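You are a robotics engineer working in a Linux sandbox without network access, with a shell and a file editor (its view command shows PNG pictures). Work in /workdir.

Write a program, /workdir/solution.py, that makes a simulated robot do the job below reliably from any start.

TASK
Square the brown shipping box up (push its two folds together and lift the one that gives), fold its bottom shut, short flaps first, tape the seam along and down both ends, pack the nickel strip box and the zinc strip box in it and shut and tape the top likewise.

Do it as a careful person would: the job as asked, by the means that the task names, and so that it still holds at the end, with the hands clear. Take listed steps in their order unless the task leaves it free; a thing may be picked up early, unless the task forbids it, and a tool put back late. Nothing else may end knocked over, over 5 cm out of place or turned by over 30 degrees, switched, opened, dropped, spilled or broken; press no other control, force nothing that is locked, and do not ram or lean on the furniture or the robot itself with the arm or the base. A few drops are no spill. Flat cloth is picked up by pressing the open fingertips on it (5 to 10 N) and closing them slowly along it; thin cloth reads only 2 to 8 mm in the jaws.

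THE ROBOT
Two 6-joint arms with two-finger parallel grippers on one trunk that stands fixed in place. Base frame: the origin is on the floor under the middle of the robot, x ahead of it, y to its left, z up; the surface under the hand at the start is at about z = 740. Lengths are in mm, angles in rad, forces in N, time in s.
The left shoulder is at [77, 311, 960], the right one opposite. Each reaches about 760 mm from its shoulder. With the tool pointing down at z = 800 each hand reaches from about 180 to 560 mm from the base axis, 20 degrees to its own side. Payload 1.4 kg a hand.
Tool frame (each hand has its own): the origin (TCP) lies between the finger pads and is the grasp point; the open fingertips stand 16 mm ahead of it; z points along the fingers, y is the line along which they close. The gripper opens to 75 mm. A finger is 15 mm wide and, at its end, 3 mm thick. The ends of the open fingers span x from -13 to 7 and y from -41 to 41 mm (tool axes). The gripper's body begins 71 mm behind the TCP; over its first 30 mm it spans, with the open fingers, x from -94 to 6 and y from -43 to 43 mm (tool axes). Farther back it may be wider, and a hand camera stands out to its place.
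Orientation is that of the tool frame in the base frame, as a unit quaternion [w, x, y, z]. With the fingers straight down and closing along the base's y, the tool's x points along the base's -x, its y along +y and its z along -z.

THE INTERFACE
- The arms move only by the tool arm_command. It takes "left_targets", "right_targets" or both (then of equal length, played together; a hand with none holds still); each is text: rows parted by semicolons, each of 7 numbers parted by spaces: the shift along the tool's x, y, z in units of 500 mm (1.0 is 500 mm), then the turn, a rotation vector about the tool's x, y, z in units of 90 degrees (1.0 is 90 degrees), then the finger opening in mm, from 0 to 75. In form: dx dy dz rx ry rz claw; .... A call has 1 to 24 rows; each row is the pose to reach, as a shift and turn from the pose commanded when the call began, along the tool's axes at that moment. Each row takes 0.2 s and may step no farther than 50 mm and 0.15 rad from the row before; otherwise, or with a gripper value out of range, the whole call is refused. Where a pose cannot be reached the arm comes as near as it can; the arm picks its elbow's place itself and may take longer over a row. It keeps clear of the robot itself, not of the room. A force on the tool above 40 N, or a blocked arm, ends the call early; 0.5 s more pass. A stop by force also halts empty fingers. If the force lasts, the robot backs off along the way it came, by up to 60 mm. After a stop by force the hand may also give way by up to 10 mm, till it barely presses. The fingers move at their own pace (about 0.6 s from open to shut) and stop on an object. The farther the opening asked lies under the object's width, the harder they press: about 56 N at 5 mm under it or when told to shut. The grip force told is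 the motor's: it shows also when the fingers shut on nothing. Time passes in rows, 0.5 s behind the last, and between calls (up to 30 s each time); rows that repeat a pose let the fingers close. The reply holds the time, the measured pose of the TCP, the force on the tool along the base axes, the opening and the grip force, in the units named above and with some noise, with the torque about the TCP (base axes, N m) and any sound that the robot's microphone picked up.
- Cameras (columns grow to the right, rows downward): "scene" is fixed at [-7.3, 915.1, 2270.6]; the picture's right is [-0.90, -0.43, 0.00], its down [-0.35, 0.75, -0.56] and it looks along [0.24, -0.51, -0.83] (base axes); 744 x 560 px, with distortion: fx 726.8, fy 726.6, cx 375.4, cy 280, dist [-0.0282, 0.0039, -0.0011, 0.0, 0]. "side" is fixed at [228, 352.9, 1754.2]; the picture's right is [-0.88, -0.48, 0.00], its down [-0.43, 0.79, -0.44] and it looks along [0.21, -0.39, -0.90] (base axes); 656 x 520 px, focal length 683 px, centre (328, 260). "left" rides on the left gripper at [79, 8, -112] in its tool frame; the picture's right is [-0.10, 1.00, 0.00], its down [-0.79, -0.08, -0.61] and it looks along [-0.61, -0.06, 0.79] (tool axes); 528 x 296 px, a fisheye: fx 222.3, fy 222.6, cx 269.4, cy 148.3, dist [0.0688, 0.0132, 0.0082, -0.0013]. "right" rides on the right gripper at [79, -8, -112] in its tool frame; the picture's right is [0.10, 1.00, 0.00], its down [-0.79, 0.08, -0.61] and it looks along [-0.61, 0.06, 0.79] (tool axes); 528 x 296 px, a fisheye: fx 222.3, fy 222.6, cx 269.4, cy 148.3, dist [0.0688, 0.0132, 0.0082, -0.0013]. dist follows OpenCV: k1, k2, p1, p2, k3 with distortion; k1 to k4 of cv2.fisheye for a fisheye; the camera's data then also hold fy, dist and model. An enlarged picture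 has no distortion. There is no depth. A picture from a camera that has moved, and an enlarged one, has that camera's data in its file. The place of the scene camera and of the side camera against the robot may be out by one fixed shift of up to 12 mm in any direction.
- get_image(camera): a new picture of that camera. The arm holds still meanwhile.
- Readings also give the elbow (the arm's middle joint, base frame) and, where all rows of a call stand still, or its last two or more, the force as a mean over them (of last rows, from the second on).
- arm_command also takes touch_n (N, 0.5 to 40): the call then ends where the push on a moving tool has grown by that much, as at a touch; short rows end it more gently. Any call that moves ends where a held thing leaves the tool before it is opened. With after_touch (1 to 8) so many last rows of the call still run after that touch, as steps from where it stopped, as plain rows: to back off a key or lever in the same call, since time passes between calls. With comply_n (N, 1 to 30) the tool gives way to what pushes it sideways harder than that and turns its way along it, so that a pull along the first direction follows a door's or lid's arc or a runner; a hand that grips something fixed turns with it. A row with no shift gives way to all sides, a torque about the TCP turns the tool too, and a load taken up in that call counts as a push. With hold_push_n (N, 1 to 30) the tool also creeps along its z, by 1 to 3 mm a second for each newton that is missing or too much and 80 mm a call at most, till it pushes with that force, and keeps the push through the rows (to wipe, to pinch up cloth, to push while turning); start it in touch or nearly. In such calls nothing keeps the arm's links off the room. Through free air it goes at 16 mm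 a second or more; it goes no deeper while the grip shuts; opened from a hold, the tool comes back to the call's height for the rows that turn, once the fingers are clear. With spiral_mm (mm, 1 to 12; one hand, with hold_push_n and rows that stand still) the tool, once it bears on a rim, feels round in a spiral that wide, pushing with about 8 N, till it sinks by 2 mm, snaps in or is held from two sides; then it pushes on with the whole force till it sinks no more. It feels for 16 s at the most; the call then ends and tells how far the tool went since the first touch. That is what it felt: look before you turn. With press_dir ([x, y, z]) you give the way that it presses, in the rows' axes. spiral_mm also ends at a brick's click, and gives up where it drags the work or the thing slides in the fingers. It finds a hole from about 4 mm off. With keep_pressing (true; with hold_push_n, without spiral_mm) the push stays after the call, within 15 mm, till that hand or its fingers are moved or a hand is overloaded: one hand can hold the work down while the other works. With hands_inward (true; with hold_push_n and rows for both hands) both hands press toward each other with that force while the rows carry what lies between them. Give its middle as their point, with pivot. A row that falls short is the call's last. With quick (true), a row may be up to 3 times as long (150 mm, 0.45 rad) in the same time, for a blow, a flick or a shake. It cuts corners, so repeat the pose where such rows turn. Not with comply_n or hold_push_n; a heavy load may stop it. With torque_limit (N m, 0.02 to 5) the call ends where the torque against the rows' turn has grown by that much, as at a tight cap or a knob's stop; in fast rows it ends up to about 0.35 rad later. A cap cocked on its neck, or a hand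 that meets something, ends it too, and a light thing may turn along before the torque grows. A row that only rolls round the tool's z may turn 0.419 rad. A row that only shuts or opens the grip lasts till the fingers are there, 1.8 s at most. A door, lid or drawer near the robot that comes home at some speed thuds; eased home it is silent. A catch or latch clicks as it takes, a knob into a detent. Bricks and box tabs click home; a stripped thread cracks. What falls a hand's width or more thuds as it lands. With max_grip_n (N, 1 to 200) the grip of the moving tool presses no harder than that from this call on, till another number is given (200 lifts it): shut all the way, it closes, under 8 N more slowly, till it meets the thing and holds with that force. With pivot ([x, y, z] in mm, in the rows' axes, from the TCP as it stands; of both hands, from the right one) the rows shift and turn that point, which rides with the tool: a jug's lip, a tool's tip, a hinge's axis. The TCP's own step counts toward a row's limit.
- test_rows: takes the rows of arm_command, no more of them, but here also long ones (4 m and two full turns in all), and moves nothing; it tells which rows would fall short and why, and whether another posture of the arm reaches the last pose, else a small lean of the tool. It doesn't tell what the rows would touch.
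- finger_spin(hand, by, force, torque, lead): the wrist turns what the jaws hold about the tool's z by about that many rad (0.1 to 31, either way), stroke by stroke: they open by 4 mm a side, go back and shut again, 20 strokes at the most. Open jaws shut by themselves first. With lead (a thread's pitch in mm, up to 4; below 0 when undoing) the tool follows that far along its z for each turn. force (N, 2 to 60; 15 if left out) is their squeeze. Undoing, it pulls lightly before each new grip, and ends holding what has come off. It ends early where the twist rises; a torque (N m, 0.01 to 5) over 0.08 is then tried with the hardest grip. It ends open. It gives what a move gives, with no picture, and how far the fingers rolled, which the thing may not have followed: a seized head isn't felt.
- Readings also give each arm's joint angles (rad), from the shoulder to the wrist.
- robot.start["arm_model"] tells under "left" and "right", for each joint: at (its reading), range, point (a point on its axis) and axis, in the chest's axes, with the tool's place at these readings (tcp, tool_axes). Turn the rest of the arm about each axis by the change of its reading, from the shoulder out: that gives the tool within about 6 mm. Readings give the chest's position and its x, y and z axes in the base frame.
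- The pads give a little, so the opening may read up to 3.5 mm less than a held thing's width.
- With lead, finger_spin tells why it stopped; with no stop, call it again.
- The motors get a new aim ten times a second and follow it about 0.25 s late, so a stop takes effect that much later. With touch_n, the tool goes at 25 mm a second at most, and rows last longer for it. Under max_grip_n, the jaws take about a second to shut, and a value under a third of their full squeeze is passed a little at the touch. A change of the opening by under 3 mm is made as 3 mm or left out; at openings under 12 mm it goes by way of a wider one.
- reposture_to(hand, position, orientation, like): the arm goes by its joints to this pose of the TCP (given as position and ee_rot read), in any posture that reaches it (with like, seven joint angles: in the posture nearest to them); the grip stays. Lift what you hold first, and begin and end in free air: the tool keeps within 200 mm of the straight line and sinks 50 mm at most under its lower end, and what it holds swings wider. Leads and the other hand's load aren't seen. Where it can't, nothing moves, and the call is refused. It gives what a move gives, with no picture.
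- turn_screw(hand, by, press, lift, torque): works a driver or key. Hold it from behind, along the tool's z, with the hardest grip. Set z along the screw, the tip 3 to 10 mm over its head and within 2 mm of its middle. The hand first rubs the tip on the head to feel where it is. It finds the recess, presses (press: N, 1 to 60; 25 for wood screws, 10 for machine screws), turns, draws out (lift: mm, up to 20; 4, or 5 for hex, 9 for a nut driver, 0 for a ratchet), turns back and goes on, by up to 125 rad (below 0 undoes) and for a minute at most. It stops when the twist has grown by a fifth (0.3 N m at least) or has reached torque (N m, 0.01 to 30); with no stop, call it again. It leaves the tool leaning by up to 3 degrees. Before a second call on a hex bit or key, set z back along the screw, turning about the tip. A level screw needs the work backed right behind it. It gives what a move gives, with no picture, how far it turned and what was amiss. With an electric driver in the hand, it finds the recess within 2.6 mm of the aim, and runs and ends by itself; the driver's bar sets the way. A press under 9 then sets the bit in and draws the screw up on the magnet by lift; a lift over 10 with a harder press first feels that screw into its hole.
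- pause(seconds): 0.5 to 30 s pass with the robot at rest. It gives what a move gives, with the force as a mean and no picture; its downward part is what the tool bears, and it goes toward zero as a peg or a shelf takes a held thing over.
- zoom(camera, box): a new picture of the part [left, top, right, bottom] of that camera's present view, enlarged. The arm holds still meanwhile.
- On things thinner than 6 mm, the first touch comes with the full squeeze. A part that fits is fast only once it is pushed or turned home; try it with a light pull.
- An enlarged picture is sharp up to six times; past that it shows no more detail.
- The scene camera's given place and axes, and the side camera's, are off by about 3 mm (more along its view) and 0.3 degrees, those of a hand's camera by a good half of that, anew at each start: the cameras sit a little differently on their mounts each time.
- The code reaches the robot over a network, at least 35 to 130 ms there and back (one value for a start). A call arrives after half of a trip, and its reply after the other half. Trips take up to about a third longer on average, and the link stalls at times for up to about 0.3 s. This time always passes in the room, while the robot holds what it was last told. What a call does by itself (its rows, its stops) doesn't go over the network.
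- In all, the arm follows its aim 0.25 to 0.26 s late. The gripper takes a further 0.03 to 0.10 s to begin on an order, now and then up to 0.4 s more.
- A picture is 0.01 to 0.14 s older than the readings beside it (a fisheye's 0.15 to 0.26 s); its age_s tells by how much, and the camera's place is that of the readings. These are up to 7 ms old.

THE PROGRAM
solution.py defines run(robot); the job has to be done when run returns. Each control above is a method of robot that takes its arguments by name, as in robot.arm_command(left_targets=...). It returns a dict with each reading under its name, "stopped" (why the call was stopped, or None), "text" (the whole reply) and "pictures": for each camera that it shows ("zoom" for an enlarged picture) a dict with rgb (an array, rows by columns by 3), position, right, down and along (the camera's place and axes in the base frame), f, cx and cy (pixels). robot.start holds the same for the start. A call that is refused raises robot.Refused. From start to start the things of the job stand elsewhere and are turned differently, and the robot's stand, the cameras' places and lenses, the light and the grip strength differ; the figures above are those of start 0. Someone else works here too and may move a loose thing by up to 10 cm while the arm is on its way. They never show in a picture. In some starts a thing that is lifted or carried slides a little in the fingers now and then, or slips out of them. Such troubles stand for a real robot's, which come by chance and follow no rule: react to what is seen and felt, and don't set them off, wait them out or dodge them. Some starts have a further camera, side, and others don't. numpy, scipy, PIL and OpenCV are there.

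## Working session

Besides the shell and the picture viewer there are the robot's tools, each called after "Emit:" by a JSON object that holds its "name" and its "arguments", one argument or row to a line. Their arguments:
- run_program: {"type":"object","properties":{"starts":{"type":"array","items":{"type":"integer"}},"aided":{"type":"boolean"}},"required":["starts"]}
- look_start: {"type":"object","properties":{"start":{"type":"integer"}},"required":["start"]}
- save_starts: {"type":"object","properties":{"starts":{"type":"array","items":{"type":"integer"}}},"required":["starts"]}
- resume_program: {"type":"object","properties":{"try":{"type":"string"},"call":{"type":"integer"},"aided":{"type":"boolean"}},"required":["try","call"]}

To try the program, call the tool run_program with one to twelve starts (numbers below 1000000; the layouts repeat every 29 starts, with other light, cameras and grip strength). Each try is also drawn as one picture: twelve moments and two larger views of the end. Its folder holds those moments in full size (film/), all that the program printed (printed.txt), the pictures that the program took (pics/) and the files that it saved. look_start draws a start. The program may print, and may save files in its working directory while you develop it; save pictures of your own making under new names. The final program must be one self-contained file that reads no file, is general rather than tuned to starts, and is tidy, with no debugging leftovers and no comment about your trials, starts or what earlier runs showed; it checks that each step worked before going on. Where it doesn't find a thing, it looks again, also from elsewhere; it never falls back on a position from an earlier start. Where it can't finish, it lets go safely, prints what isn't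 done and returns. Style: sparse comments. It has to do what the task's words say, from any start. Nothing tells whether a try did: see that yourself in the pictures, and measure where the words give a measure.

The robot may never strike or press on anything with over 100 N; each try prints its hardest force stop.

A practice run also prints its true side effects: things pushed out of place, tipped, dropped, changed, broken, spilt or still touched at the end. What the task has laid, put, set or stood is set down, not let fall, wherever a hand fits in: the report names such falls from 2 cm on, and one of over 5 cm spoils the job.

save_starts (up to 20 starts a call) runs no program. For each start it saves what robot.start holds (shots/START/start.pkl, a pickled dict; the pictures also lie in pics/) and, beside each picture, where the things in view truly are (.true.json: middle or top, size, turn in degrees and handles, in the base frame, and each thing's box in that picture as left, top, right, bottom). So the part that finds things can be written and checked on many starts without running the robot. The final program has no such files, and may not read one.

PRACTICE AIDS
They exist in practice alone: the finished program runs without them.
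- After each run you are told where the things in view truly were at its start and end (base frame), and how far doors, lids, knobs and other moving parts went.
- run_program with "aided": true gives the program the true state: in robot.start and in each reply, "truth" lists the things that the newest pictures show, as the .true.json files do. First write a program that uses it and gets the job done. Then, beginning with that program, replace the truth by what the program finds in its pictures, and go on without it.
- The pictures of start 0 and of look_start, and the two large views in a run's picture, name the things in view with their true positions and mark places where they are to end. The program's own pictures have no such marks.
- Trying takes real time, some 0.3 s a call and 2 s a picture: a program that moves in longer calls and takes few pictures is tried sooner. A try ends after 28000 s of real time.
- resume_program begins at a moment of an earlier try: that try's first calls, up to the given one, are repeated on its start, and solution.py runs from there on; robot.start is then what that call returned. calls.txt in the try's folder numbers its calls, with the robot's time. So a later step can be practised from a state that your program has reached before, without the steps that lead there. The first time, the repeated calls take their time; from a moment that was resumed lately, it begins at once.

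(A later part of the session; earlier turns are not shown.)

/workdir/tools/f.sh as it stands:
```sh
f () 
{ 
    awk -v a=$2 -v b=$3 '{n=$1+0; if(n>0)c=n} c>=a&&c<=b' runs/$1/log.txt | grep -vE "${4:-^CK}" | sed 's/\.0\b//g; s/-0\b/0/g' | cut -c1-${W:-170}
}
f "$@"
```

```bash
cd /workdir; cat src/h_hand.py src/i_tape.py
```

```text
# ---------------------------------------------------------------- handling loose things

GAPS = {"gun": (15, 28), "nickel": (32, 63), "zinc": (32, 63), "box": (0.5, 8)}
MASSES = {"gun": vec(0.5, 31.5, 4.5, 29), "nickel": vec(0.15, 0, 0, 18), "zinc": vec(0.15, 0, 0, 18)}  # kg, and where
OFF_CENTRE = -30  # of the grip on a strip box, so that the palm fits between the walls


def holds(arm, name):
    return GAPS[name][0] < arm.gap < GAPS[name][1]


class Handler(Planner):
    gun_home = None

    def attempt(self, step, *arguments, arms=None):
        """Does a step, backing off and beginning it anew when it goes wrong."""
        for _ in range(2):
            try:
                return step(*arguments)
            except Trouble as trouble:
                self.log("retry", trouble)
                self.recover(*(arms or ()))
        return step(*arguments)

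    def recover(self, *arms):
        """Takes the hands off the work and puts back what they hold."""
        for arm in arms or self.both[::-1]:
            if arm.load and not holds(arm, arm.load):
                self.note(arm.load, np.r_[arm.point()[:2], self.places[arm.load][2]])
                arm.unload()
            arm.resync()
            if arm.load:
                self.move({arm: arm.goal.but(30 * Z)}, step=15)
                self.put_down(arm, self.places[arm.load])
                continue
            if arm.goal.gap == 0 and arm.gap > 1:
                self.grip(arm, min(arm.gap + 25, 75))
            if arm.goal.p[2] < 960:
                self.move({arm: arm.goal.but(50 * Z - 35 * arm.goal.R[:, 2])}, step=15)

    def let_go(self):
        for arm in self.both[::-1]:
            with suppress(Trouble, self.robot.Refused):
                try:
                    self.recover(arm)
                except Trouble:
                    arm.unload()
                    self.grip(arm, 75)
                    self.recover(arm)
                self.park(arm)

    def check_grip(self, arm, name):
        if not holds(arm, name):
            raise Trouble("the %s is not in the %s hand" % (name, arm.name))

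    def approach(self, arm, name, x, grip, *others):
        """Goes to a grip by way of a last look; returns where the thing lies."""
        self.travel(arm, framed(x, grip.but(-70 * grip.R[:, 2])), hold=2)
        fit = self.fit_loose(name, [self.look(who) for who in (arm, *others)], x)
        if not fit.good or norm(fit.x[:2] - x[:2]) > 12:
            raise Trouble("the %s has been moved" % name)
        self.move({arm: framed(fit.x, [grip.but(-35 * grip.R[:, 2]), grip])}, step=15, hold=2)
        self.log("at", name, arm.lag())
        self.grip(arm, 0)
        self.check_grip(arm, name)
        self.places[name] = fit.x
        return fit.x

    def lift(self, arm, name, grip, height):
        arm.load, arm.grip, arm.mass, arm.held = name, grip, MASSES[name][0], in_hand(LOOSE[name][1], grip)
        arm.mass_at = grip.R.T @ (MASSES[name][1:] - grip.p)
        del self.obstacles[name]
        self.move({arm: arm.goal.but(height * Z)}, step=15, hold=2)
        self.check_grip(arm, name)

    def set_down(self, arm, goal, gap=75):
        self.move({arm: goal.but(20 * Z, gap=0)}, step=12, hold=2)
        self.firm_up(arm)
        self.move({arm: goal.but(-5 * Z, gap=0, force=arm.goal.force)}, step=8, hold=2)
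        if arm.load == "gun" and arm.lag()[2] > 14:  # its head has drooped in the jaws
            self.move({arm: arm.goal.but(force=arm.goal.force - 7 * Z)}, hold=3)
            self.move({arm: arm.goal.but(force=arm.goal.force + 7 * Z)})
        self.log("down", arm.lag(), arm.goal.force)
        self.check_grip(arm, arm.load)
        if arm.lag()[2] > (35 if arm.load == "gun" else 22):
            raise Trouble("the %s does not go down" % arm.load)
        arm.unload()
        self.move({arm: arm.goal.but()})
        self.grip(arm, gap)

    def put_down(self, arm, x):
        name, goal = arm.load, framed(x, arm.grip)
        if name != "gun" or arm.goal.tcp[2] > TABLE + 100:
            self.travel(arm, goal.but((110 if name == "gun" else 55) * Z, gap=0))
        self.set_down(arm, goal)
        self.note(name, x)
        self.move({arm: arm.goal.but(-70 * goal.R[:, 2], force=0 * Z)}, step=15)

    def strip_margins(self, name, x, grip):
        goals = framed(x, [grip.but(-back * grip.R[:, 2]) for back in (0, 35, 70)])
        return np.r_[self.margins(self.left, goals, ("arm", "table", name, "box")[:3 + (self.up == "side")]) + 15,
                     self.margins(self.left, goals, {"arm", *self.obstacles} - {"shelf"})[len(goals):] * 2 - 10]

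    def best_turn(self, name, x, *grip):
        return max((self.strip_margins(name, x, on_strip(turn, *grip)).min(), turn) for turn in (0, 180))

    def within_reach(self, name):
        return self.best_turn(name, self.places[name], 0, OFF_CENTRE)[0] > 22

    def take_strip(self, name, x, pitches=(0,), along=0, rolls=(0,)):
        """Picks a strip box up; returns the hand's pitch on it."""
        def margins(option):
            return [self.strip_margins(name, x, on_strip(*option)), 40 - abs(option[1]) / 2 - abs(option[3]) * 0.8]

        option = best_of(product((0, 180), pitches, [along], rolls), margins)
        self.log("take", name, option, margins(option)[0].min())
        self.approach(self.left, name, x, on_strip(*option))
        self.lift(self.left, name, on_strip(*option[:3]), 50)
        return option[1]

    def stow(self, name, area):
        """Moves a strip box out of an area, to where the left hand can take it from straight above."""
        def room(spot):
            blocks = on_table(STRIP, spot)
            return [distance(corners(blocks), area).min() + 15, self.room(blocks, ("arm", "box", "shelf", name)) - 15,
                    self.support(spot, (50, 26)) + 10]

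        pitch = self.take_strip(name, self.find_loose(name), (0, 10, -10, 20, -18, 30), 0, (0, 10, -10, 18, -18))
        spots = [vec(*spot) for spot in product(range(210, 600, 25), np.arange(self.bounds[1, 1] - 40, -60, -25), (0, 90))]
        spots = sorted(spots, key=lambda spot: -worst(room(spot)))[:60]
        spot = best_of(spots, lambda spot: [*room(spot), self.best_turn(name, spot, pitch)[0], self.best_turn(name, spot, 0, OFF_CENTRE)[0]])
        self.log("stow", name, spot, pitch, room(spot))
        self.left.grip = on_strip(self.best_turn(name, spot, pitch)[1], pitch)
        self.put_down(self.left, spot)

    def clear_table(self):
        area = self.work_area()
        for name in sorted(STRIPS, key=lambda name: -self.places[name][1]):
            if distance(corners(on_table(STRIP, self.places[name])), area).min() < 8 or not self.within_reach(name):
                self.attempt(self.stow, name, area)
                self.park(self.left)

    def grasp_gun(self, x, lean, height):
        arm, grip = self.right, on_handle(lean)
        x = self.approach(arm, "gun", x, grip, "scene")
        self.gun_home = x if self.gun_home is None else self.gun_home
        self.grasp, self.slide = grip, np.zeros(6)
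        seen = self.see_gun()
        self.slide = self.seated = seen * (abs(seen[4]) < 3)
        self.lift(arm, "gun", grip, height)

    def shift_gun(self, x, place):
        self.grasp_gun(x, best_of(range(0, 31, 2), lambda lean: [lean * 2 + 15, *(self.gun_margins(p, lean) for p in (x, place))]), 20)
        self.put_down(self.right, place)

    def take_gun(self, lean):
        """Takes the gun by its handle, after laying it farther out if the hand has no room to lean."""
        def margins(place):
            return [self.gun_margins(place, lean), self.room(on_table(GUN, place), ("gun", "shelf")) + 10,
                    self.support(place, (60, 50)) + 20, 55 - norm(place - x) / 8]

        x = self.find_loose("gun")
        if self.gun_margins(x, lean).min() < 28:
            self.shift_gun(x, best_of([x + (dx, dy, 0) for dx in range(-100, 181, 20) for dy in (-40, 0, 40)], margins))
            x = self.find_loose("gun")
        self.grasp_gun(x, lean, 120)

    def return_gun(self):
        for _ in range(3):
            x = self.find_loose("gun")
            if norm(x[:2] - self.gun_home[:2]) < 30 and abs(wrap(x[2] - self.gun_home[2])) < 15:
                return
            self.shift_gun(x, self.gun_home)
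        raise Trouble("the gun is not back in its place")

    def see_gun(self, closely=False):
        """How the gun sits in the jaws, as the hand's camera shows it."""
        def fit(turn, *reaches):
            start = self.slide + (0, 0, -0.8 * turn, 0, turn, 0)
            return Fit(lambda x: carried(GUN_NEAR, slid(self.grasp, x), *self.right.pose()), start * (abs(turn) > 6), (4, 2, 4, 0.5, 3, 1.2),
                       [view], "gun", reaches=(*reaches, 4, 3, 2), spacing=2, start=start)

        view = self.look_near(self.right, [self.right])
        fits = [fit(0)]
        if fits[0].score < 0.8 or closely:
            fits += [fit(turn, 12, 8, 6) for turn in (0, 4, -4, 9, 17)]
        best = max(fits, key=lambda f: f.score + 0.06 * (f is fits[0]) - (f.matched > 200))
        self.seen = best.score, best.x
        return best.x if best.score > 0.76 and best.matched > 50 else self.slide

    def watch_grip(self, closely=False):
        """Allows for the gun's slide in the jaws."""
        arm = self.right
        self.check_grip(arm, "gun")
        self.slide = self.see_gun(closely)
        now = slid(self.grasp, self.slide - self.seated)
        if norm(self.grasp.R @ (roller_in(now) - roller_in(arm.grip)) / (10, 10, 8)) > 1:
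            arm.grip = now
        if abs(self.slide[4] - self.seated[4]) > 10:
            raise Trouble("the gun has turned in the jaws")


# ---------------------------------------------------------------- taping

PRESS, HOLD = 7.5, 13  # on the gun's roller, and on the flaps beside it


class Taper:
    """One pass of the gun: up the far wall, along the seam and down the near wall."""

    def __init__(self, job):
        self.job, self.height = job, RIM[job.up]
        self.offset, self.side, self.touching = np.zeros(3), 0, False

    def roller(self):
        arm = self.job.right
        return to_local(self.job.places["box"], arm.point(roller_in(arm.grip)), self.height) - self.offset

    def at(self, way, out=0, press=0, **options):
        return taping(self.job.right.grip, way, out, **options).but(force=press * track(way)[1])

    def on_box(self, goal):
        def freedom(goal):
            q, slack = self.job.right.solve(goal)
            return min(3.5 * slack, self.job.right.fold(q), 28)

        turned = [goal.but(self.offset + self.side * Y, R=goal.R @ Ry(-angle)) for angle in np.arange(0, 7, 0.25)]
        return max(framed(self.job.places["box"], turned, self.height), key=freedom)

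    def go(self, *goals, **options):
        """Moves the gun, while the left fingertip holds the box against its push."""
        left, right = self.job.both
        goals = [self.on_box(goal) for goal in goals]
        self.job.move({right: goals, left: [left.goal.but(force=-goal.force * (0.6, 0.6, 0) - HOLD * Z) for goal in goals]}, **options)

    def look(self, closely=True):
        """Follows the gun in the jaws, the box on the table and the hand's place over the box."""
        job, arm = self.job, self.job.right
        job.watch_grip(closely)
        job.watch_box()
        x, wrist = job.places["box"], arm.point(vec(-44, 0, -150))
        box = placed(box_shape(job.up, x), np.eye(3), -wrist)
        fit = Fit(lambda d: placed(box, rot(rad(d[3:])), wrist + d[:3]), np.zeros(6), (6, 6, 6, 1.5, 1.5, 1.5),
                  [job.look_near(arm)], "card", reaches=(16, 12, 8, 6, 4, 3, 3), spacing=5)
        if fit.score > 0.7 and fit.matched > 35:
            self.offset = Rz(-x[2]) @ (fit.x[:3] + cross(rad(fit.x[3:]), arm.point(roller_in(arm.grip)) - wrist))
        job.sight = fit.score, fit.matched, self.offset
        job.offset = self.offset

    def land(self, way):
        self.look()
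        aimed, self.touching = way, True
        for out, press in ((9, 0), (7, 0), (0, 2), (0, 4.5), (0, PRESS)):
            self.go(self.at(aimed, out, press), step=10)
            aimed += 0.6 * np.clip(way - way_of(self.roller()), -10, 10)
            self.side -= 0.7 * self.roller()[1] * (press == 0)
        self.job.log("land", way, self.roller(), self.side, self.job.probe(self.height), self.job.sounds[-8:])

    def roll(self, stop):
        """Rolls on in short steps, pressing and steering; tells whether tape was heard to come off the roll."""
        job, arm = self.job, self.job.right
        on, normal, tangent = track(stop)
        pull, steer, rips = 0.8, 0, job.sounds.count("rip")
        for i in range(100):
            if i % 6 == 5 or abs(self.roller()[1]) > 8:
                self.look(closely=False)
            self.offset = self.offset + 0.6 * normal * ((self.roller() - on) @ normal)
            p = self.roller()
            way = stop + (p - on) @ tangent
            if abs(self.offset @ normal) > 27 or abs(p[1]) > 20:
                raise Trouble("the roller has left the seam")
            if way >= stop or pull > 3 and way > CORNER + 22:
                job.log("rolled", i, job.sounds.count("rip") - rips, way, job.probe(self.height))
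                self.go(self.at(way, 2), hold=0)
                return job.sounds.count("rip") > rips
            self.side, steer = np.clip(self.side - 0.2 * p[1], -10, 10), 0.7 * steer + 0.3 * np.clip(0.7 * p[1], -4, 4)
            here, ahead = (self.at(w, steer=steer).but(force=PRESS * normal + pull * tangent) for w in (way, way + 4))
            arm.goal = self.on_box(here)
            arm.q = arm.solve(arm.goal)[0]
            self.go(ahead, hold=0)
            moved = (self.roller() - p) @ tangent
            pull = np.clip(pull + np.clip((4 - moved) * (0.1 if moved < 4 else 0.2), -2, 0.4), -0.5, 5)
            job.trace(i, way, p[1], job.sounds.count("rip"), pull, self.height, True)
        raise Trouble("the roller does not move on")

    def cut(self, way, slope=40):
        """Tips the gun onto its blade; tells whether the tape was heard to part."""
        self.job.sounds = ""
        for slope in np.arange(slope, slope + 30, 4):
            self.go(self.at(way, 0, 4, slope=slope))
            if "snap" in self.job.sounds:
                self.job.log("cut", slope)
                return True
        return False

    def run(self):
        """Tells whether the tape went all the way in one piece."""
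        job, at, go = self.job, self.at, self.go
        job.travel(job.right, self.on_box(at(-CORNER, 25).but(40 * Z)), hold=2)
        self.look()
        go(at(-CORNER, 15), at(FIRST, 11), step=12, hold=2)
        job.sounds = ""
        self.land(FIRST)
        if not self.roll(-CORNER - 16) and "rip" not in job.sounds:
            raise Trouble("the tape does not stick to the box")
        job.sounds = ""
        go(*(at(way, 13) for way in (-CORNER, -112, -99, -88)), step=10, hold=2)
        self.land(-88)
        aside = [holding(-70, -9, 0), holding(-70, 0, 25), holding(-50, 50, 25), holding(0, 50, 15), holding(0, 50, 0, HOLD)]
        job.move({job.left: framed(job.places["box"], aside, self.height)}, step=15)
        if not self.roll(82):
            raise Trouble("no tape comes off the roll")
        go(*(at(way, 9) for way in (90, 99, 112, CORNER, CORNER + 15)), step=10, hold=2)
        self.land(CORNER + 15)
        whole = "snap" not in job.sounds
        whole &= self.roll(LAST)
        self.cut(LAST)
        self.touching = False
        go(at(LAST, 12, slope=52), at(CORNER, 15, slope=55), at(CORNER, 0, slope=55).but(70 * Z), step=12)
        return whole

    def give_up(self):
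        """Takes the gun off the box from where it is."""
        arm = self.job.right
        if holds(arm, "gun") and self.touching:
            normal = Rz(self.job.places["box"][2]) @ track(way_of(self.roller()))[1]
            arm.resync()
            self.job.move({arm: [arm.goal.but(-15 * normal), arm.goal.but(-15 * normal + 70 * Z)]}, step=12)
```

```bash
cd /workdir; tools/f.sh 104_start102 470 640 | head -120
```

```text
473 box top (366.1,-89.1,0.1,90.9,0,1.5,0.9,2.4) 0.91 241
     T front(362,-17,787) yaw -1 tilt 90 shear 89 B 90/90/90/90 T 0/0/-1/0
473 STEP pack top
475 contents nickel 28
475 contents zinc 0
475 pack zinc [(7.9,17.5,32.5,40.6,118.5,124.9,118,118) 39.5] (0,1,0)
478 zinc (258.3,37.7,89.2) 0.98 135
481 zinc (258.8,38,89.3) 0.98 129
481 take zinc [180 10 0 -10] 19.4
483 zinc (256.2,39,89.2) 0.96 73
484 at zinc (15,-30.2,39.6)
485 TROUBLE the zinc is not in the left hand
493 box top (364.1,-98.9,0.4,91.2,0.4,1.5,18.5,2.4) 0.94 255
     T front(360,-27,787) yaw -1 tilt 90 shear 89 B 90/90/90/90 T 1/0/17/0
493 STEP pack top
495 contents nickel 27
495 contents zinc 0
495 pack zinc [(6.8,11.8,26.8,34.8,117.7,122.7,115.6,115.6) 39.2] (0,1,0)
498 zinc (259,37.8,89.2) 0.98 139
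501 zinc (258.7,37.8,89.3) 0.98 138
501 take zinc [180 30 0 0] 30.2
503 zinc (258.9,38.2,89.5) 0.92 68
504 at zinc (-1.1,0.7,-1.2)
506 stow zinc (310,110,90) 30 [99.8 278.6 50]
510 down (-4.8,2.5,1.7) (0.2,0,0)
516 zinc (305.6,110.8,89.8) 0.99 137
516 take zinc [180 0 -30 0] 85.7
518 zinc (305.1,111.7,89.3) 1.00 75
519 at zinc (-5,2.5,-3)
525 confirm (0.3,0.3,0.6) 0.94 [[79 94] [95 97] [112 113]]
530 down (-3.2,2,6.6) (0.4,0.4,0)
540 box top (364.8,-99.8,0.6,90.9,0,1.9,18,1.5) 0.95 258
     T front(360,-27,787) yaw -1 tilt 90 shear 89 B 90/90/90/90 T 1/0/17/0
540 STEP pack top
542 contents nickel 34
542 contents zinc 43
549 box top (364.8,-99.8,0.7,91,0.1,2,18.1,1.5) 0.95 259
     T front(360,-27,787) yaw -1 tilt 90 shear 89 B 90/90/90/90 T 1/0/17/0
549 site top flaps (365,-80,90) -144.1 34.4
549 STEP shift_box top
549 shift right [1 0 90 15] 45.1
553 confirm (0.8,1.9,0.4) 0.85 [[90 104] [74 87] [28 34]]
565 box top (370,-86.2,86.4,91.2,1.9,1.5,11.1,3.2) 0.94 223
565 box top (387.5,-102.2,5.3,90.6,-1.8,32.1,17.8,5.5) 0.40 117
     T front(295,-80,787) yaw 87 tilt 90 shear 89 B 90/90/90/90 T 1/0/6/0
565 site top flaps (365,-80,90) 34.4 34.4
565 STEP fold_short top
570 confirm (-1.1,1.9,0.1) 0.86 [[83 98] [88 91] [36 52]]
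583 box top (362.3,-81.9,87.1,91.1,1.4,78,6.3,78) 0.75 235
583 box top (362.2,-81.1,87,91.1,1.8,78,6.7,1.8) 0.95 252
583 box top (362.2,-82.2,87.1,91,1.2,1.2,6.3,78) 0.75 234
583 box top (362,-81.8,87,90.9,1.7,0.8,6.8,2.1) 0.95 250
     T front(287,-78,787) yaw 87 tilt 90 shear 89 B 90/90/90/90 T 1/1/7/0
583 site top flaps (365,-80,90) 34.4 34.4
583 STEP fold_short top
588 confirm (-1.2,-1.1,0.6) 0.79 [[77 94] [85 111] [36 47]]
601 box top (352.9,-76.6,88.5,90.9,1.7,78,6,78) 0.74 223
601 box top (352.9,-75.8,88.5,91.1,2.3,78,6.3,1.9) 0.96 242
601 box top (352.7,-76.9,88.6,90.7,1.5,0.9,6,78) 0.74 225
601 box top (352.6,-76.5,88.5,90.9,2.1,1.1,6.5,2.2) 0.96 241
     T front(277,-75,787) yaw 88 tilt 90 shear 89 B 90/90/90/90 T 1/1/7/0
601 site top flaps (365,-80,90) 34.2 34.4
601 STEP fold_short top
606 confirm (0.9,0.6,0.4) 0.77 [[72 94] [85 112] [38 48]]
609 **  stopped in row 6 (left hand): the force on the tool passed its limit at 40 N (the readings are from after the stop); the commanded pose is now the measured one
609 TROUBLE a move was stopped: stopped in row 6 (left hand): the force on the tool passed its limit at 40 N (the readings are from after the stop); the commanded pose is
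620 box top (352.2,-74,88.1,90.9,1.9,78,6.4,78) 0.74 219
620 box top (352.3,-73.1,88,91.2,2.5,78,6.7,1.9) 0.96 237
620 box top (352.2,-74.2,88.1,90.7,1.8,1.6,6.3,78) 0.73 218
620 box top (352.2,-73.6,88,91,2.4,1.8,6.8,2.2) 0.96 236
     T front(276,-71,787) yaw 88 tilt 90 shear 89 B 90/90/90/90 T 1/2/7/0
620 site top flaps (365,-80,90) 34 34.4
620 STEP fold_short top
625 confirm (-2,0.3,0.1) 0.77 [[70 94] [84 110] [39 48]]
638 box top (342.2,-68.7,89.3,90.9,1.8,78,6.4,78) 0.73 219
638 box top (342.2,-68,89.2,91.2,2.5,78,6.8,1.7) 0.96 237
638 box top (341.9,-69.2,89.3,90.6,1.7,1,6.5,78) 0.74 220
638 box top (341.9,-68.8,89.2,90.9,2.3,1.3,7.1,2.1) 0.95 237
     T front(266,-68,787) yaw 89 tilt 90 shear 89 B 90/90/90/90 T 1/1/7/0
638 site top (424.2,-98,8.7,16.8) -139 4
638 STEP shift_box top
638 shift right [-1 0 8.7 15] 39.6
```

```bash
cd /workdir; cat src/f_moves.py; sed -n '565,584p' runs/104_start102/calls.txt | cut -c1-260; ls runs/104_start102 runs/104_start102/film
```

```text
# ---------------------------------------------------------------- the hands' ways, each in the frame of its work

def from_local(x, p, height=TABLE):
    return Rz(x[2]) @ p + (x[0], x[1], height)


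def to_local(x, p, height=TABLE):
    return Rz(-x[2]) @ (p - (x[0], x[1], height))


def framed(x, goals, height=TABLE):
    """Goals given about the place x = (x, y, turn), in the base frame."""
    if not isinstance(goals, Goal):
        return [framed(x, goal, height) for goal in goals]
    return goals.but(p=from_local(x, goals.p, height), R=Rz(x[2]) @ goals.R, force=Rz(x[2]) @ goals.force)


def backstop(z=3, push=0, press=0):
    return Goal((0, 111, z), Rx(-35) @ DOWN, 0, (0, -push, -press), (0, -2.5, 16))


def lifter(y, z, gap=7, force=(0, 0, 0)):
    return Goal((0, y, z), Rx(38) @ DOWN, gap, force, (0, gap / 2 + 2.5, 16))


def wall_push(shear):
    """The push that bends the folds, so that lifting one does not tip the box."""
    return min(18, 2.9 / sin(shear)) * np.clip((50 - shear) / 30, 0, 1)


def rising_wall(shear):
    """The lifting fingers on the wall that rises, a little under its fold."""
    under, slope = np.clip((shear - 20) * 0.4, 0, 18), max(shear, 69)
    p = 135 * vec(-cos(shear), sin(shear)) - under * vec(-cos(slope), sin(slope)) - min(3, under / 3) * vec(sin(shear), cos(shear))
    return lifter(p[0] - 100, p[1] + 2, force=wall_push(shear) * Y)


def on_fold(shear, press=0, radius=135):
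    return lifter(-100 - radius * cos(shear), 2 + radius * sin(shear), force=-press * Z)


def flap_fingers(dip):
    return aim(vec(cos(dip), 0, -sin(dip)), -Y)


def hook(tilt, dip, depth, gap, shift=(0, 0, 0)):
    """The lower finger under the upper long flap of the lying box, as that tilts about its far end."""
    p = vec(115.5, -15, 0) + Ry(tilt) @ vec(-231, 0, 143) + shift
    return Goal(p, flap_fingers(dip), gap, at=(0, gap / 2, 16 - depth))


HOOKING = [hook(0, 60, 0, 75, (-20, 0, 70)), hook(0, 55, 15, 75, (-15, 0, 0)), hook(0, 40, 48, 75, (-4, 0, -3)),
           *(hook(tilt, 40 - tilt, 50, gap) for tilt, gap in ((5, 60), (10, 45), (15, 28), (20, 12)))]


def raising(start, end):
    """From the hooked box at `start` until it stands at `end`, whose x lies along the short walls."""
    first = vec(*(start[:2] + Rz(start[2])[:2, 0] * 31), start[2])
    goals = []
    for tilt, lift in [(20, 12), *((tilt, 15) for tilt in range(30, 91, 10)), (90, -1)]:
        p = Ry(tilt) @ vec(-115.5, -15, 71.5) + Z * (lift + 73 * cos(tilt) + 115.5 * sin(tilt))
        goals.append(framed(first + (end - first) * (tilt - 20) / 70, Goal(p, flap_fingers(tilt), 0, at=(0, 0, -34))))
    return goals + [goals[-1].but(65 * Z, gap=40, R=Rz(30) @ Ry(-14) @ Rz(-30) @ goals[-1].R)]


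def on_flap(side, half, radius, angle, lean, force=0, back=0, pitch=0):
    """A fingertip on the flap that is hinged `half` to that side, folded in by `angle`."""
    out = Y * side
    along, normal = Z * cos(angle) - out * sin(angle), out * cos(angle) + Z * sin(angle)
    R = Rx(-side * lean) @ Ry(-pitch) @ DOWN
    return Goal(out * half - X * back + along * radius + normal * 3, R, 0, -force * normal, (0, 0, 14))


def on_short(side, radius, angle, force=0, lean=35):
    return on_flap(side, 102, radius, angle, lean, force, back=35).but(-4 * Z)


def on_long(side, radius, angle, force=0):
    return on_flap(side, 72, radius, angle, 45, force, pitch=10)


def holding(x, y, z, press=0):
    """The left fingertip on the shut flaps, leaning far out of the gun's way."""
    return Goal((x, y, z + 2), Rx(-55) @ DOWN, 0, -press * Z, (0, -2.5, 15))


def pinching(side, x, z, half, squeeze=0):
    return Goal((x, side * half, z), Rx(-side * 45) @ Ry(-10) @ DOWN, 0, -side * squeeze * Y, (0, -side * 2.5, 15))


def on_strip(turn, pitch=0, along=0, roll=0):
    return framed((0, 0, turn), Goal((along, 0, 31), Rx(roll) @ Ry(-pitch) @ DOWN, 75, at=(0, 0, 0)), 0)


def on_handle(lean):
    return Goal(ROLLER + (-195, 33.5, -6), Ry(-lean) @ DOWN, 75, at=(0, 0, 0))


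HALF_RUN, BEND = 99.0, 17.0
CORNER = HALF_RUN + np.pi / 2 * BEND
FIRST, LAST = -CORNER - 42, CORNER + 37


def track(way):
    """The roller's middle, the normal into the box and the tangent, `way` from mid-seam towards -x."""
    turn = np.sign(way) * np.clip((abs(way) - HALF_RUN) / BEND, 0, np.pi / 2)
    normal, tangent = vec(np.sin(turn), 0, -np.cos(turn)), vec(-np.cos(turn), 0, -np.sin(turn))
    beyond = np.sign(way) * max(abs(way) - CORNER, 0)
    return vec(-np.clip(way, -HALF_RUN, HALF_RUN), 0, -3) - BEND * normal + beyond * tangent, normal, tangent


def way_of(p):
    along, up = abs(p[0]) - HALF_RUN, p[2] + 3
    if along <= 0 and up > -4:
        return -p[0]
    return -np.sign(p[0]) * (CORNER - up if up <= 0 else HALF_RUN + BEND * np.arctan2(along, up))


def gun_turn(slope):
    """The gun's axes with its handle raised by `slope` from the way it goes."""
    return np.c_[vec(cos(slope), 0, -sin(slope)), vec(sin(slope), 0, cos(slope)), -Y]


def taping(grip, way, out=0, steer=0, slope=None):
    """The hand that holds the gun by `grip`, with the roller on its track or `out` from it."""
    p, normal, _ = track(way)
    slope = slope or np.interp(way, [-CORNER - 45, -CORNER, -90, 0, 95], [79, 73, 68, 54, 40])
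    return Goal(p - out * normal, rot(-normal * rad(steer)) @ gun_turn(slope) @ grip.R, 0, at=roller_in(grip))


def roller_in(grip):
    return grip.R.T @ (ROLLER - grip.p)


def slid(grip, x):
    """The grip after the held thing has shifted by x[:3] and turned by x[3:] degrees about it."""
    R = rot(-rad(x[3:]))
    return grip.but(p=grip.p - R @ x[:3], R=R @ grip.R)


def carried(blocks, grip, p, R):
    return placed(blocks, R @ grip.R.T, p - R @ grip.R.T @ grip.p)


def in_hand(blocks, grip):
    return (corners(blocks) - grip.tcp) @ grip.R


565 1028.6 s get_image
566 1032.4 s arm_command
567 1034.8 s arm_command
568 1034.8 s get_image
569 1034.9 s get_image
570 1035.0 s get_image
571 1037.1 s arm_command
572 1039.9 s arm_command
573 1042.8 s arm_command
574 1073.4 s pause
575 1104.0 s pause
576 1107.6 s arm_command
577 1109.2 s arm_command
578 1109.4 s get_image
579 1113.4 s arm_command
580 1113.4 s get_image
581 1116.2 s arm_command
582 1119.0 s arm_command
583 1119.1 s get_image
584 1123.8 s arm_command
runs/104_start102:
calls.txt
ck_139.pkl
ck_157.pkl
ck_175.pkl
ck_191.pkl
ck_386.pkl
ck_42.pkl
ck_436.pkl
ck_466.pkl
ck_486.pkl
ck_533.pkl
ck_542.pkl
ck_558.pkl
ck_576.pkl
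ck_594.pkl
ck_611.pkl
ck_631.pkl
ck_647.pkl
ck_663.pkl
ck_679.pkl
ck_705.pkl
ck_728.pkl
ck_755.pkl
ck_775.pkl
ck_796.pkl
ck_818.pkl
ck_839.pkl
ck_860.pkl
ck_881.pkl
ck_902.pkl
ck_91.pkl
ck_923.pkl
ck_944.pkl
ck_965.pkl
ck_fail.pkl
dev.txt
film
film.png
fit_0049.jpg
fit_0098.jpg
fit_0146.jpg
fit_0164.jpg
fit_0182.jpg
fit_0198.jpg
fit_0209.jpg
fit_0214.jpg
fit_0393.jpg
fit_0443.jpg
fit_0473.jpg
fit_0493.jpg
fit_0540.jpg
fit_0549.jpg
fit_0565.jpg
fit_0583.jpg
fit_0601.jpg
fit_0620.jpg
fit_0638.jpg
fit_0654.jpg
fit_0670.jpg
fit_0686.jpg
fit_0697.jpg
fit_0703.jpg
fit_0712.jpg
fit_0735.jpg
fit_0742.jpg
fit_0762.jpg
fit_0782.jpg
fit_0794.jpg
fit_0803.jpg
fit_0825.jpg
fit_0846.jpg
fit_0867.jpg
fit_0888.jpg
fit_0900.jpg
fit_0909.jpg
fit_0930.jpg
fit_0942.jpg
fit_0951.jpg
fit_0963.jpg
fit_0972.jpg
log.txt
pics
printed.txt
solution.py

runs/104_start102/film:
00_0s.png
01_588s.png
02_903s.png
03_1241s.png
04_1396s.png
05_1557s.png
06_1673s.png
07_1768s.png
08_1850s.png
09_1931s.png
10_2030s.png
11_2101s.png
```

```bash
cd /workdir; cat src/b_arm.py; cat tools/pic.py
```

```text
# ---------------------------------------------------------------- arms

JOINTS = [0, 1, 3, 4, 5, 6]
STIFFNESS = vec(80, 80, 80, 10, 10, 10)
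FRICTION = rad(vec(0.35, 1.2, 1.2, 1.0, 0.9, 0.9))
TIP = vec(0, 0, 15)
BLOCKED = 95  # a command farther than this from the tool would stop the arm


class Chain:
    def __init__(self, model, chest):
        self.home = vec(*model["at"])[JOINTS]
        self.low, self.high = np.array(model["range"])[JOINTS].T
        self.axes = np.array([unit(vec(*model["axis"][i])) for i in JOINTS])
        self.points = np.array(model["point"])[JOINTS] + chest
        self.p = vec(*model["tcp"]) + chest
        self.R = aim(vec(*model["tool_axes"][2]), vec(*model["tool_axes"][0]))
        self.wrist = self.points[5] + self.axes[5] * ((self.points[4] - self.points[5]) @ self.axes[5])

    def links(self, q):
        R, t, axes, points = np.eye(3), np.zeros(3), [], []
        for axis, point, angle in zip(self.axes, self.points, q - self.home):
            axes.append(R @ axis)
            points.append(R @ point + t)
            R = R @ rot(axis * angle)
            t = points[-1] - R @ point
        return R @ self.p + t, R @ self.R, np.array(axes), np.array(points)

    def pose(self, q):
        return self.links(q)[:2]

    def solve(self, p, R, offsets=0):
        """Joint angles for a pose, and how many degrees they keep from the nearest limit."""
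        A, P, R = self.axes, self.points, R @ self.R.T
        wrist = p + R @ (self.wrist - self.p) - P[0]
        base = turn_about(A[0], self.wrist - P[0], wrist)
        back = rot(-base * A[0])
        wrist, R = back @ wrist + P[0], back @ R
        side = np.arccos(np.clip(R @ A[5] @ A[1], -1, 1)) - np.arccos(A[5] @ A[1])
        side *= np.sign(A[4] @ cross(A[1], A[5]))
        pitch = turn_about(A[1], rot(side * A[4]) @ A[5], R @ A[5])
        roll = turn_about(A[5], self.R[:, 0], rot(-side * A[4]) @ rot(-pitch * A[1]) @ R @ self.R[:, 0])
        span = wrist - rot(pitch * A[1]) @ (self.wrist - P[3]) - P[1]
        upper, fore = P[2] - P[1], P[3] - P[2]
        bend = (span @ span - upper @ upper - fore @ fore) / (2 * norm(upper) * norm(fore))
        elbow = np.arccos(np.clip(bend, -1, 0.985)) - turn_about(A[1], upper, fore)
        shoulder = turn_about(A[1], upper + rot(elbow * A[1]) @ fore, span)
        q = self.home + [base, shoulder, elbow, pitch - shoulder - elbow, side, roll]
        low, high = self.low + offsets, self.high + offsets
        q = rad(wrap(deg(q - (low + high) / 2))) + (low + high) / 2
        slack = min(deg(np.minimum(q - low, high - q).min()), (0.96 - bend) * 60)
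        return np.clip(q, low, high), slack


class Goal:
    """Where the tool point `at` is to be, and the force that it is to exert there."""

    def __init__(self, p, R, gap=None, force=(0, 0, 0), at=TIP):
        self.p, self.R, self.gap, self.force, self.at = vec(*p), R, gap, vec(*force), vec(*at)

    @property
    def tcp(self):
        return self.p - self.R @ self.at

    def but(self, shift=0, **changes):
        goal = Goal(**{**vars(self), **changes})
        goal.p = goal.p + shift
        return goal


def hand_parts(gap):
    """Convex pieces of a hand in its tool frame: two fingers, palm, camera and wrist."""
    finger = ((6, 15, 3), (-8, 15, 3), (6, -10, 11), (-32, -10, 11), (6, -32, 19), (-55, -32, 19), (-95, -52, 20),
              (6, -55, 24), (6, -20, 0), (-45, -20, 0), (6, -55, 0))
    wide = max(43, gap / 2 + 25)
    parts = [[(x, k * (gap / 2 + width), z) for x, z, width in finger] for k in (-1, 1)]
    parts += [list(product((-95, -45, 6), (-wide, 0, wide), (-56, -90))), list(product((35, 65, 100), (-22, 22), (-100, -138)))]
    parts += [[(-44 + 40 * cos(a), 40 * sin(a), z) for a in range(0, 360, 60) for z in (-110, -160, -205)]]
    return [np.array(part, float) for part in parts]


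class Arm:
    """One arm. `error` holds its joint offsets and base shift; poses and goals are corrected by it."""

    def __init__(self, name, reply):
        self.name, self.side = name, 1 if name == "left" else -1
        self.chain = Chain(reply["arm_model"][name], vec(*reply["chest position"]))
        self.error = np.zeros(9)
        self.unload()
        self.read(reply)
        self.resync()
        self.sent, self.adrift = self.chain.pose(self.joints), True

    def unload(self):
        self.load, self.grip, self.mass, self.mass_at, self.held = None, None, 0.0, np.zeros(3), np.zeros((0, 3))

    def read(self, reply):
        self.joints = vec(*reply[self.name + "_joint angles"])[JOINTS]
        self.gap = reply[self.name + "_finger_gap"]

    def resync(self):
        gap = self.goal.gap if hasattr(self, "goal") else 75
        self.q, self.lead = self.joints + self.error[:6], np.zeros(6)
        self.goal = Goal(self.point(), self.pose()[1], gap)

    def pose(self, q=None):
        p, R = self.chain.pose(self.joints + self.error[:6] if q is None else q)
        return p + self.error[6:], R

    def point(self, at=TIP):
        p, R = self.pose()
        return p + R @ at

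    def lag(self):
        return self.point(self.goal.at) - self.goal.p

    def solve(self, goal):
        return self.chain.solve(goal.tcp - self.error[6:], goal.R, self.error[:6])

    def parts(self, q, gap):
        p, R, _, joints = self.chain.links(q)
        limbs = [np.array([a + (b - a) * t + 40 * d for t in (0, 0.3, 0.6, 1) for d in (X, Y, Z, -Y, -Z)])
                 for a, b in (joints[[3, 2]], joints[[2, 1]])]
        return [part + self.error[6:] for part in [h @ R.T + p for h in hand_parts(gap) + [self.held]] + limbs]

    def body(self, q, gap):
        return np.vstack(self.parts(q, gap)[:-1])

    def fold(self, q):
        """The room between the hand's camera and the upper arm."""
        p, R, _, (_, shoulder, elbow, *_) = self.chain.links(q - self.error[:6])
        points, along = hand_parts(0)[3] @ R.T + p - shoulder, unit(elbow - shoulder)
        return norm(points - np.outer(np.clip(points @ along, 0, norm(elbow - shoulder)), along), axis=1).min() - 30

    def command(self, goal):
        """The pose to send so that the soft joints come to rest at the goal."""
        q = self.solve(goal)[0]
        self.lead = np.clip(self.lead + (q - self.q) / 0.004, -1, 1)
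        self.q, self.goal = q, goal
        p, R, axes, points = self.chain.links(q)
        torque = np.cross(axes, p + R @ goal.at - points) @ goal.force
        torque += np.cross(axes, p + R @ self.mass_at - points) @ Z * 9.81 * self.mass
        give = self.lead * FRICTION + torque / 1000 / STIFFNESS
        q = q - self.error[:6] + give / max(1, norm(give @ np.cross(axes, p - points)) / BLOCKED)
        return self.chain.pose(np.clip(q, self.chain.low + 0.005, self.chain.high - 0.005))

    def push(self):
        """The force at the tool point, from how far it is held off its goal."""
        p, R, axes, points = self.chain.links(self.q)
        J = np.cross(axes, p + R @ self.goal.at - points)
        return self.goal.force - np.linalg.solve(J.T @ (J / STIFFNESS[:, None]) / 1000, self.lag())


def between(p0, R0, p1, R1, t):
    return p0 + (p1 - p0) * t, rot(rotvec(R1 @ R0.T) * t) @ R0


def pieces(*ratios):
    return max(1, int(np.ceil(max(ratios) - 1e-6)))


def worst(margins):
    return -4 * np.log(np.exp(-np.clip(np.hstack(margins), -1000, 45) / 4).sum())


def best_of(options, margins):
    return max(options, key=lambda option: worst(margins(option)))


def optimum(options, steps, margins):
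    """The best that a local search finds from the three best options."""
    def cost(x):
        return -worst(margins(vec(*x)))

    results = [minimize(cost, x, method="Nelder-Mead", options={"maxfev": 160, "initial_simplex": np.vstack([x, x + np.diag(steps)])})
               for x in sorted(options, key=cost)[:3]]
    return min(results, key=lambda result: result.fun).x


class Arms:
    def __init__(self, robot):
        self.robot = robot
        self.left, self.right = Arm("left", robot.start), Arm("right", robot.start)
        self.both = (self.left, self.right)
        self.sounds = ""
        self.obstacles = {"shelf": [block((20, 0, 868), (152, 490, 40)), block((0, 0, 1200), (55, 55, 310))],
                          "table": [block((400, 0, TABLE - 100), (900, 1200, 100))]}

    def call(self, control, **arguments):
        reply = getattr(self.robot, control)(**arguments)
        if "left_position" in reply:
            for arm in self.both:
                arm.read(reply)
        self.sounds += str(reply.get("heard") or "")
        return reply

    def wait(self, seconds):
        for _ in range(pieces(seconds / 30)):
            self.call("pause", seconds=seconds / pieces(seconds / 30))

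    def move(self, paths, step=30, turn=0.1, hold=1):
        """Leads each arm's tool through its goals, in step with the other."""
        paths = {arm: [path] if isinstance(path, Goal) else path for arm, path in paths.items()}
        rows = {arm: [] for arm in paths}
        for i in range(max(map(len, paths.values()))):
            legs = {}
            for arm, path in paths.items():
                b, a = path[min(i, len(path) - 1)], arm.goal
                legs[arm] = a.but(p=a.tcp + a.R @ b.at), b.but(gap=a.gap if b.gap is None else b.gap)
            n = max(pieces(norm(b.p - a.p) / step, norm(rotvec(b.R @ a.R.T)) / turn, norm(b.force - a.force) / 2.5)
                    for a, b in legs.values())
            for t in np.arange(1, n + 1) / n:
                poses = {}
                for arm, (a, b) in legs.items():
                    goal = Goal(*between(a.p, a.R, b.p, b.R, t), b.gap, a.force + (b.force - a.force) * t, b.at)
                    poses[arm] = (*(rows[arm][-1][:2] if rows[arm] else arm.sent), *arm.command(goal))
                m = max(pieces(norm(p1 - p0) / 48, norm(rotvec(R1 @ R0.T)) / 0.145) for p0, R0, p1, R1 in poses.values())
                for arm in paths:
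                    rows[arm] += [(*between(*poses[arm], (j + 1) / m), arm.goal.gap) for j in range(m)]
        self.send({arm: r + r[-1:] * hold for arm, r in rows.items()})

    def send(self, rows):
        while count := min(map(len, rows.values())):
            count, targets = pieces(count / pieces(count / 24)), {}
            for arm, part in rows.items():
                p0, R0 = arm.sent
                lines = [np.r_[R0.T @ (p - p0) / 500, rotvec(R0.T @ R) / (np.pi / 2), gap] for p, R, gap in part[:count]]
                targets[arm.name + "_targets"] = "; ".join(" ".join("%.5f" % v for v in line) for line in lines)
            reply = self.call("arm_command", **targets)
            if reply["stopped"]:
                for arm in rows:
                    arm.sent, arm.adrift = arm.chain.pose(arm.joints), True
                    arm.resync()
                raise Trouble("a move was stopped: %s" % reply["stopped"])
            for arm, key in product(rows, reply):
                if key.startswith(arm.name) and "reach" in key:  # a row that falls short ends the call for both arms
                    arm.adrift, count = True, min(count, *map(int, re.findall(r"row (\d+)", reply[key]) or [count]))
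            for arm, part in rows.items():
                arm.sent, rows[arm] = part[count - 1][:2], part[count:]

    def firm_up(self, *arms):
        """Adds the level force that the tools lack to stand at their goals."""
        self.move({arm: arm.goal.but(force=np.r_[np.clip(arm.push()[:2], -6, 6), arm.goal.force[2]]) for arm in arms}, hold=2)

    def grip(self, arm, gap):
        self.move({arm: arm.goal.but(gap=gap)}, hold=4)

    def anchor(self, arm):
        """Makes the commanded pose exactly known; for use in free air."""
        p, R = arm.chain.pose(arm.joints)
        try:
            self.call("reposture_to", hand=arm.name, position=p.tolist(), orientation=to_quaternion(R).tolist(),
                      like=np.insert(arm.joints, 2, 0).tolist())
        except self.robot.Refused:
            return
        arm.resync()
        arm.sent, arm.adrift = (p, R), False

    def clearance(self, arm, postures, gap=None, ignore=()):
        gap = max(arm.gap, arm.goal.gap) if gap is None else gap
        points = np.vstack([arm.body(q, gap) for q in postures])
        room = distance(points, np.vstack([b for name, b in self.obstacles.items() if name not in ignore]))
        if "arm" not in ignore:
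            other = self.right if arm is self.left else self.left
            room = np.minimum(room, norm(points[:, None] - other.body(other.q, other.gap), axis=2).min(1) - 30)
        return np.minimum(room.reshape(len(postures), -1).min(1), [arm.fold(q) for q in postures])

    def margins(self, arm, goals, ignore=(), held=None):
        """How far the goals keep from joint limits and from obstacles, both in about millimetres."""
        postures, slacks = zip(*map(arm.solve, goals))
        before, arm.held = arm.held, arm.held if held is None else held
        room = self.clearance(arm, postures, max(goal.gap or 0 for goal in goals), ignore)
        arm.held = before
        return np.r_[2 * np.array(slacks), room]

    def eased(self, arm, goal):
        """The goal, with the hand leaning towards its shoulder as far as it must to get there."""
        axis = unit(cross(goal.p - arm.chain.points[0], Z))
        return max((goal.but(R=rot(axis * rad(a)) @ goal.R) for a in range(31)), key=lambda g: min(arm.solve(g)[1], 3))

    def home(self, arm):
        return Goal((290, 330 * arm.side, 1000), Ry(-15) @ DOWN)

    def travel(self, arm, goal, hold=1):
        """Goes to a goal by the joints, over or round what is in the way."""
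        def detours(g):
            away = unit(arm.chain.points[0] * (1, 1, 0) - g.p * (1, 1, 0))
            shifts = (70 * Z, -70 * g.R[:, 2], 150 * Z + 30 * away, 60 * Z + 90 * away, 230 * Z + 70 * away)
            return [[]] + [[q] for q, slack in (arm.solve(g.but(s)) for s in shifts) if slack > -12]

        def steps(route):
            return [a + (b - a) * t for a, b in zip(route, route[1:])
                    for n in [pieces(np.abs(b - a).max() / 0.09)] for t in np.arange(1, n + 1) / n]

        if arm.adrift:
            self.anchor(arm)
        end, home = arm.solve(goal)[0], arm.solve(self.home(arm))[0]
        gap = max(arm.gap, arm.goal.gap if goal.gap is None else goal.gap)
        routes = [[arm.q, *a, *m, *b, end] for m in ([], [home]) for a in detours(arm.goal) for b in detours(goal)]
        routes.sort(key=lambda route: np.abs(np.diff(route, axis=0)).max(1).sum() + 0.05 * len(route))
        near = np.minimum(self.clearance(arm, [arm.q, end], gap), 25) - 2
        best, best_room = None, -np.inf
        for path in map(steps, routes):
            rise = 3 * np.arange(len(path))
            room = (self.clearance(arm, path, gap) - np.minimum(22, np.minimum(near[0] + rise, near[1] + rise[::-1]))).min()
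            if room > best_room:
                best, best_room = path, room
            if room >= 0:
                break
        way = [Goal(*arm.pose(q), goal.gap, at=(0, 0, 0)) for q in best[:-1]]
        pace = 0.5 if arm.load else 1
        self.move({arm: way + [goal]}, step=48 * pace, turn=0.145 * pace, hold=hold)
        if arm.adrift:
            self.anchor(arm)
            self.move({arm: goal}, hold=hold)

    def park(self, *arms):
        for arm in arms or self.both:
            self.travel(arm, self.home(arm))


import glob
def pic(run,call):
    calls=[int(l.split()[0]) for l in open(f'/workdir/runs/{run}/calls.txt') if 'get_image' in l]
    fs=sorted((f for f in glob.glob(f'/workdir/runs/{run}/pics/*.png') if '/000_' not in f),key=lambda f:int(f.split('/')[-1].split('_')[0]))
    return fs[calls.index(call)]
```

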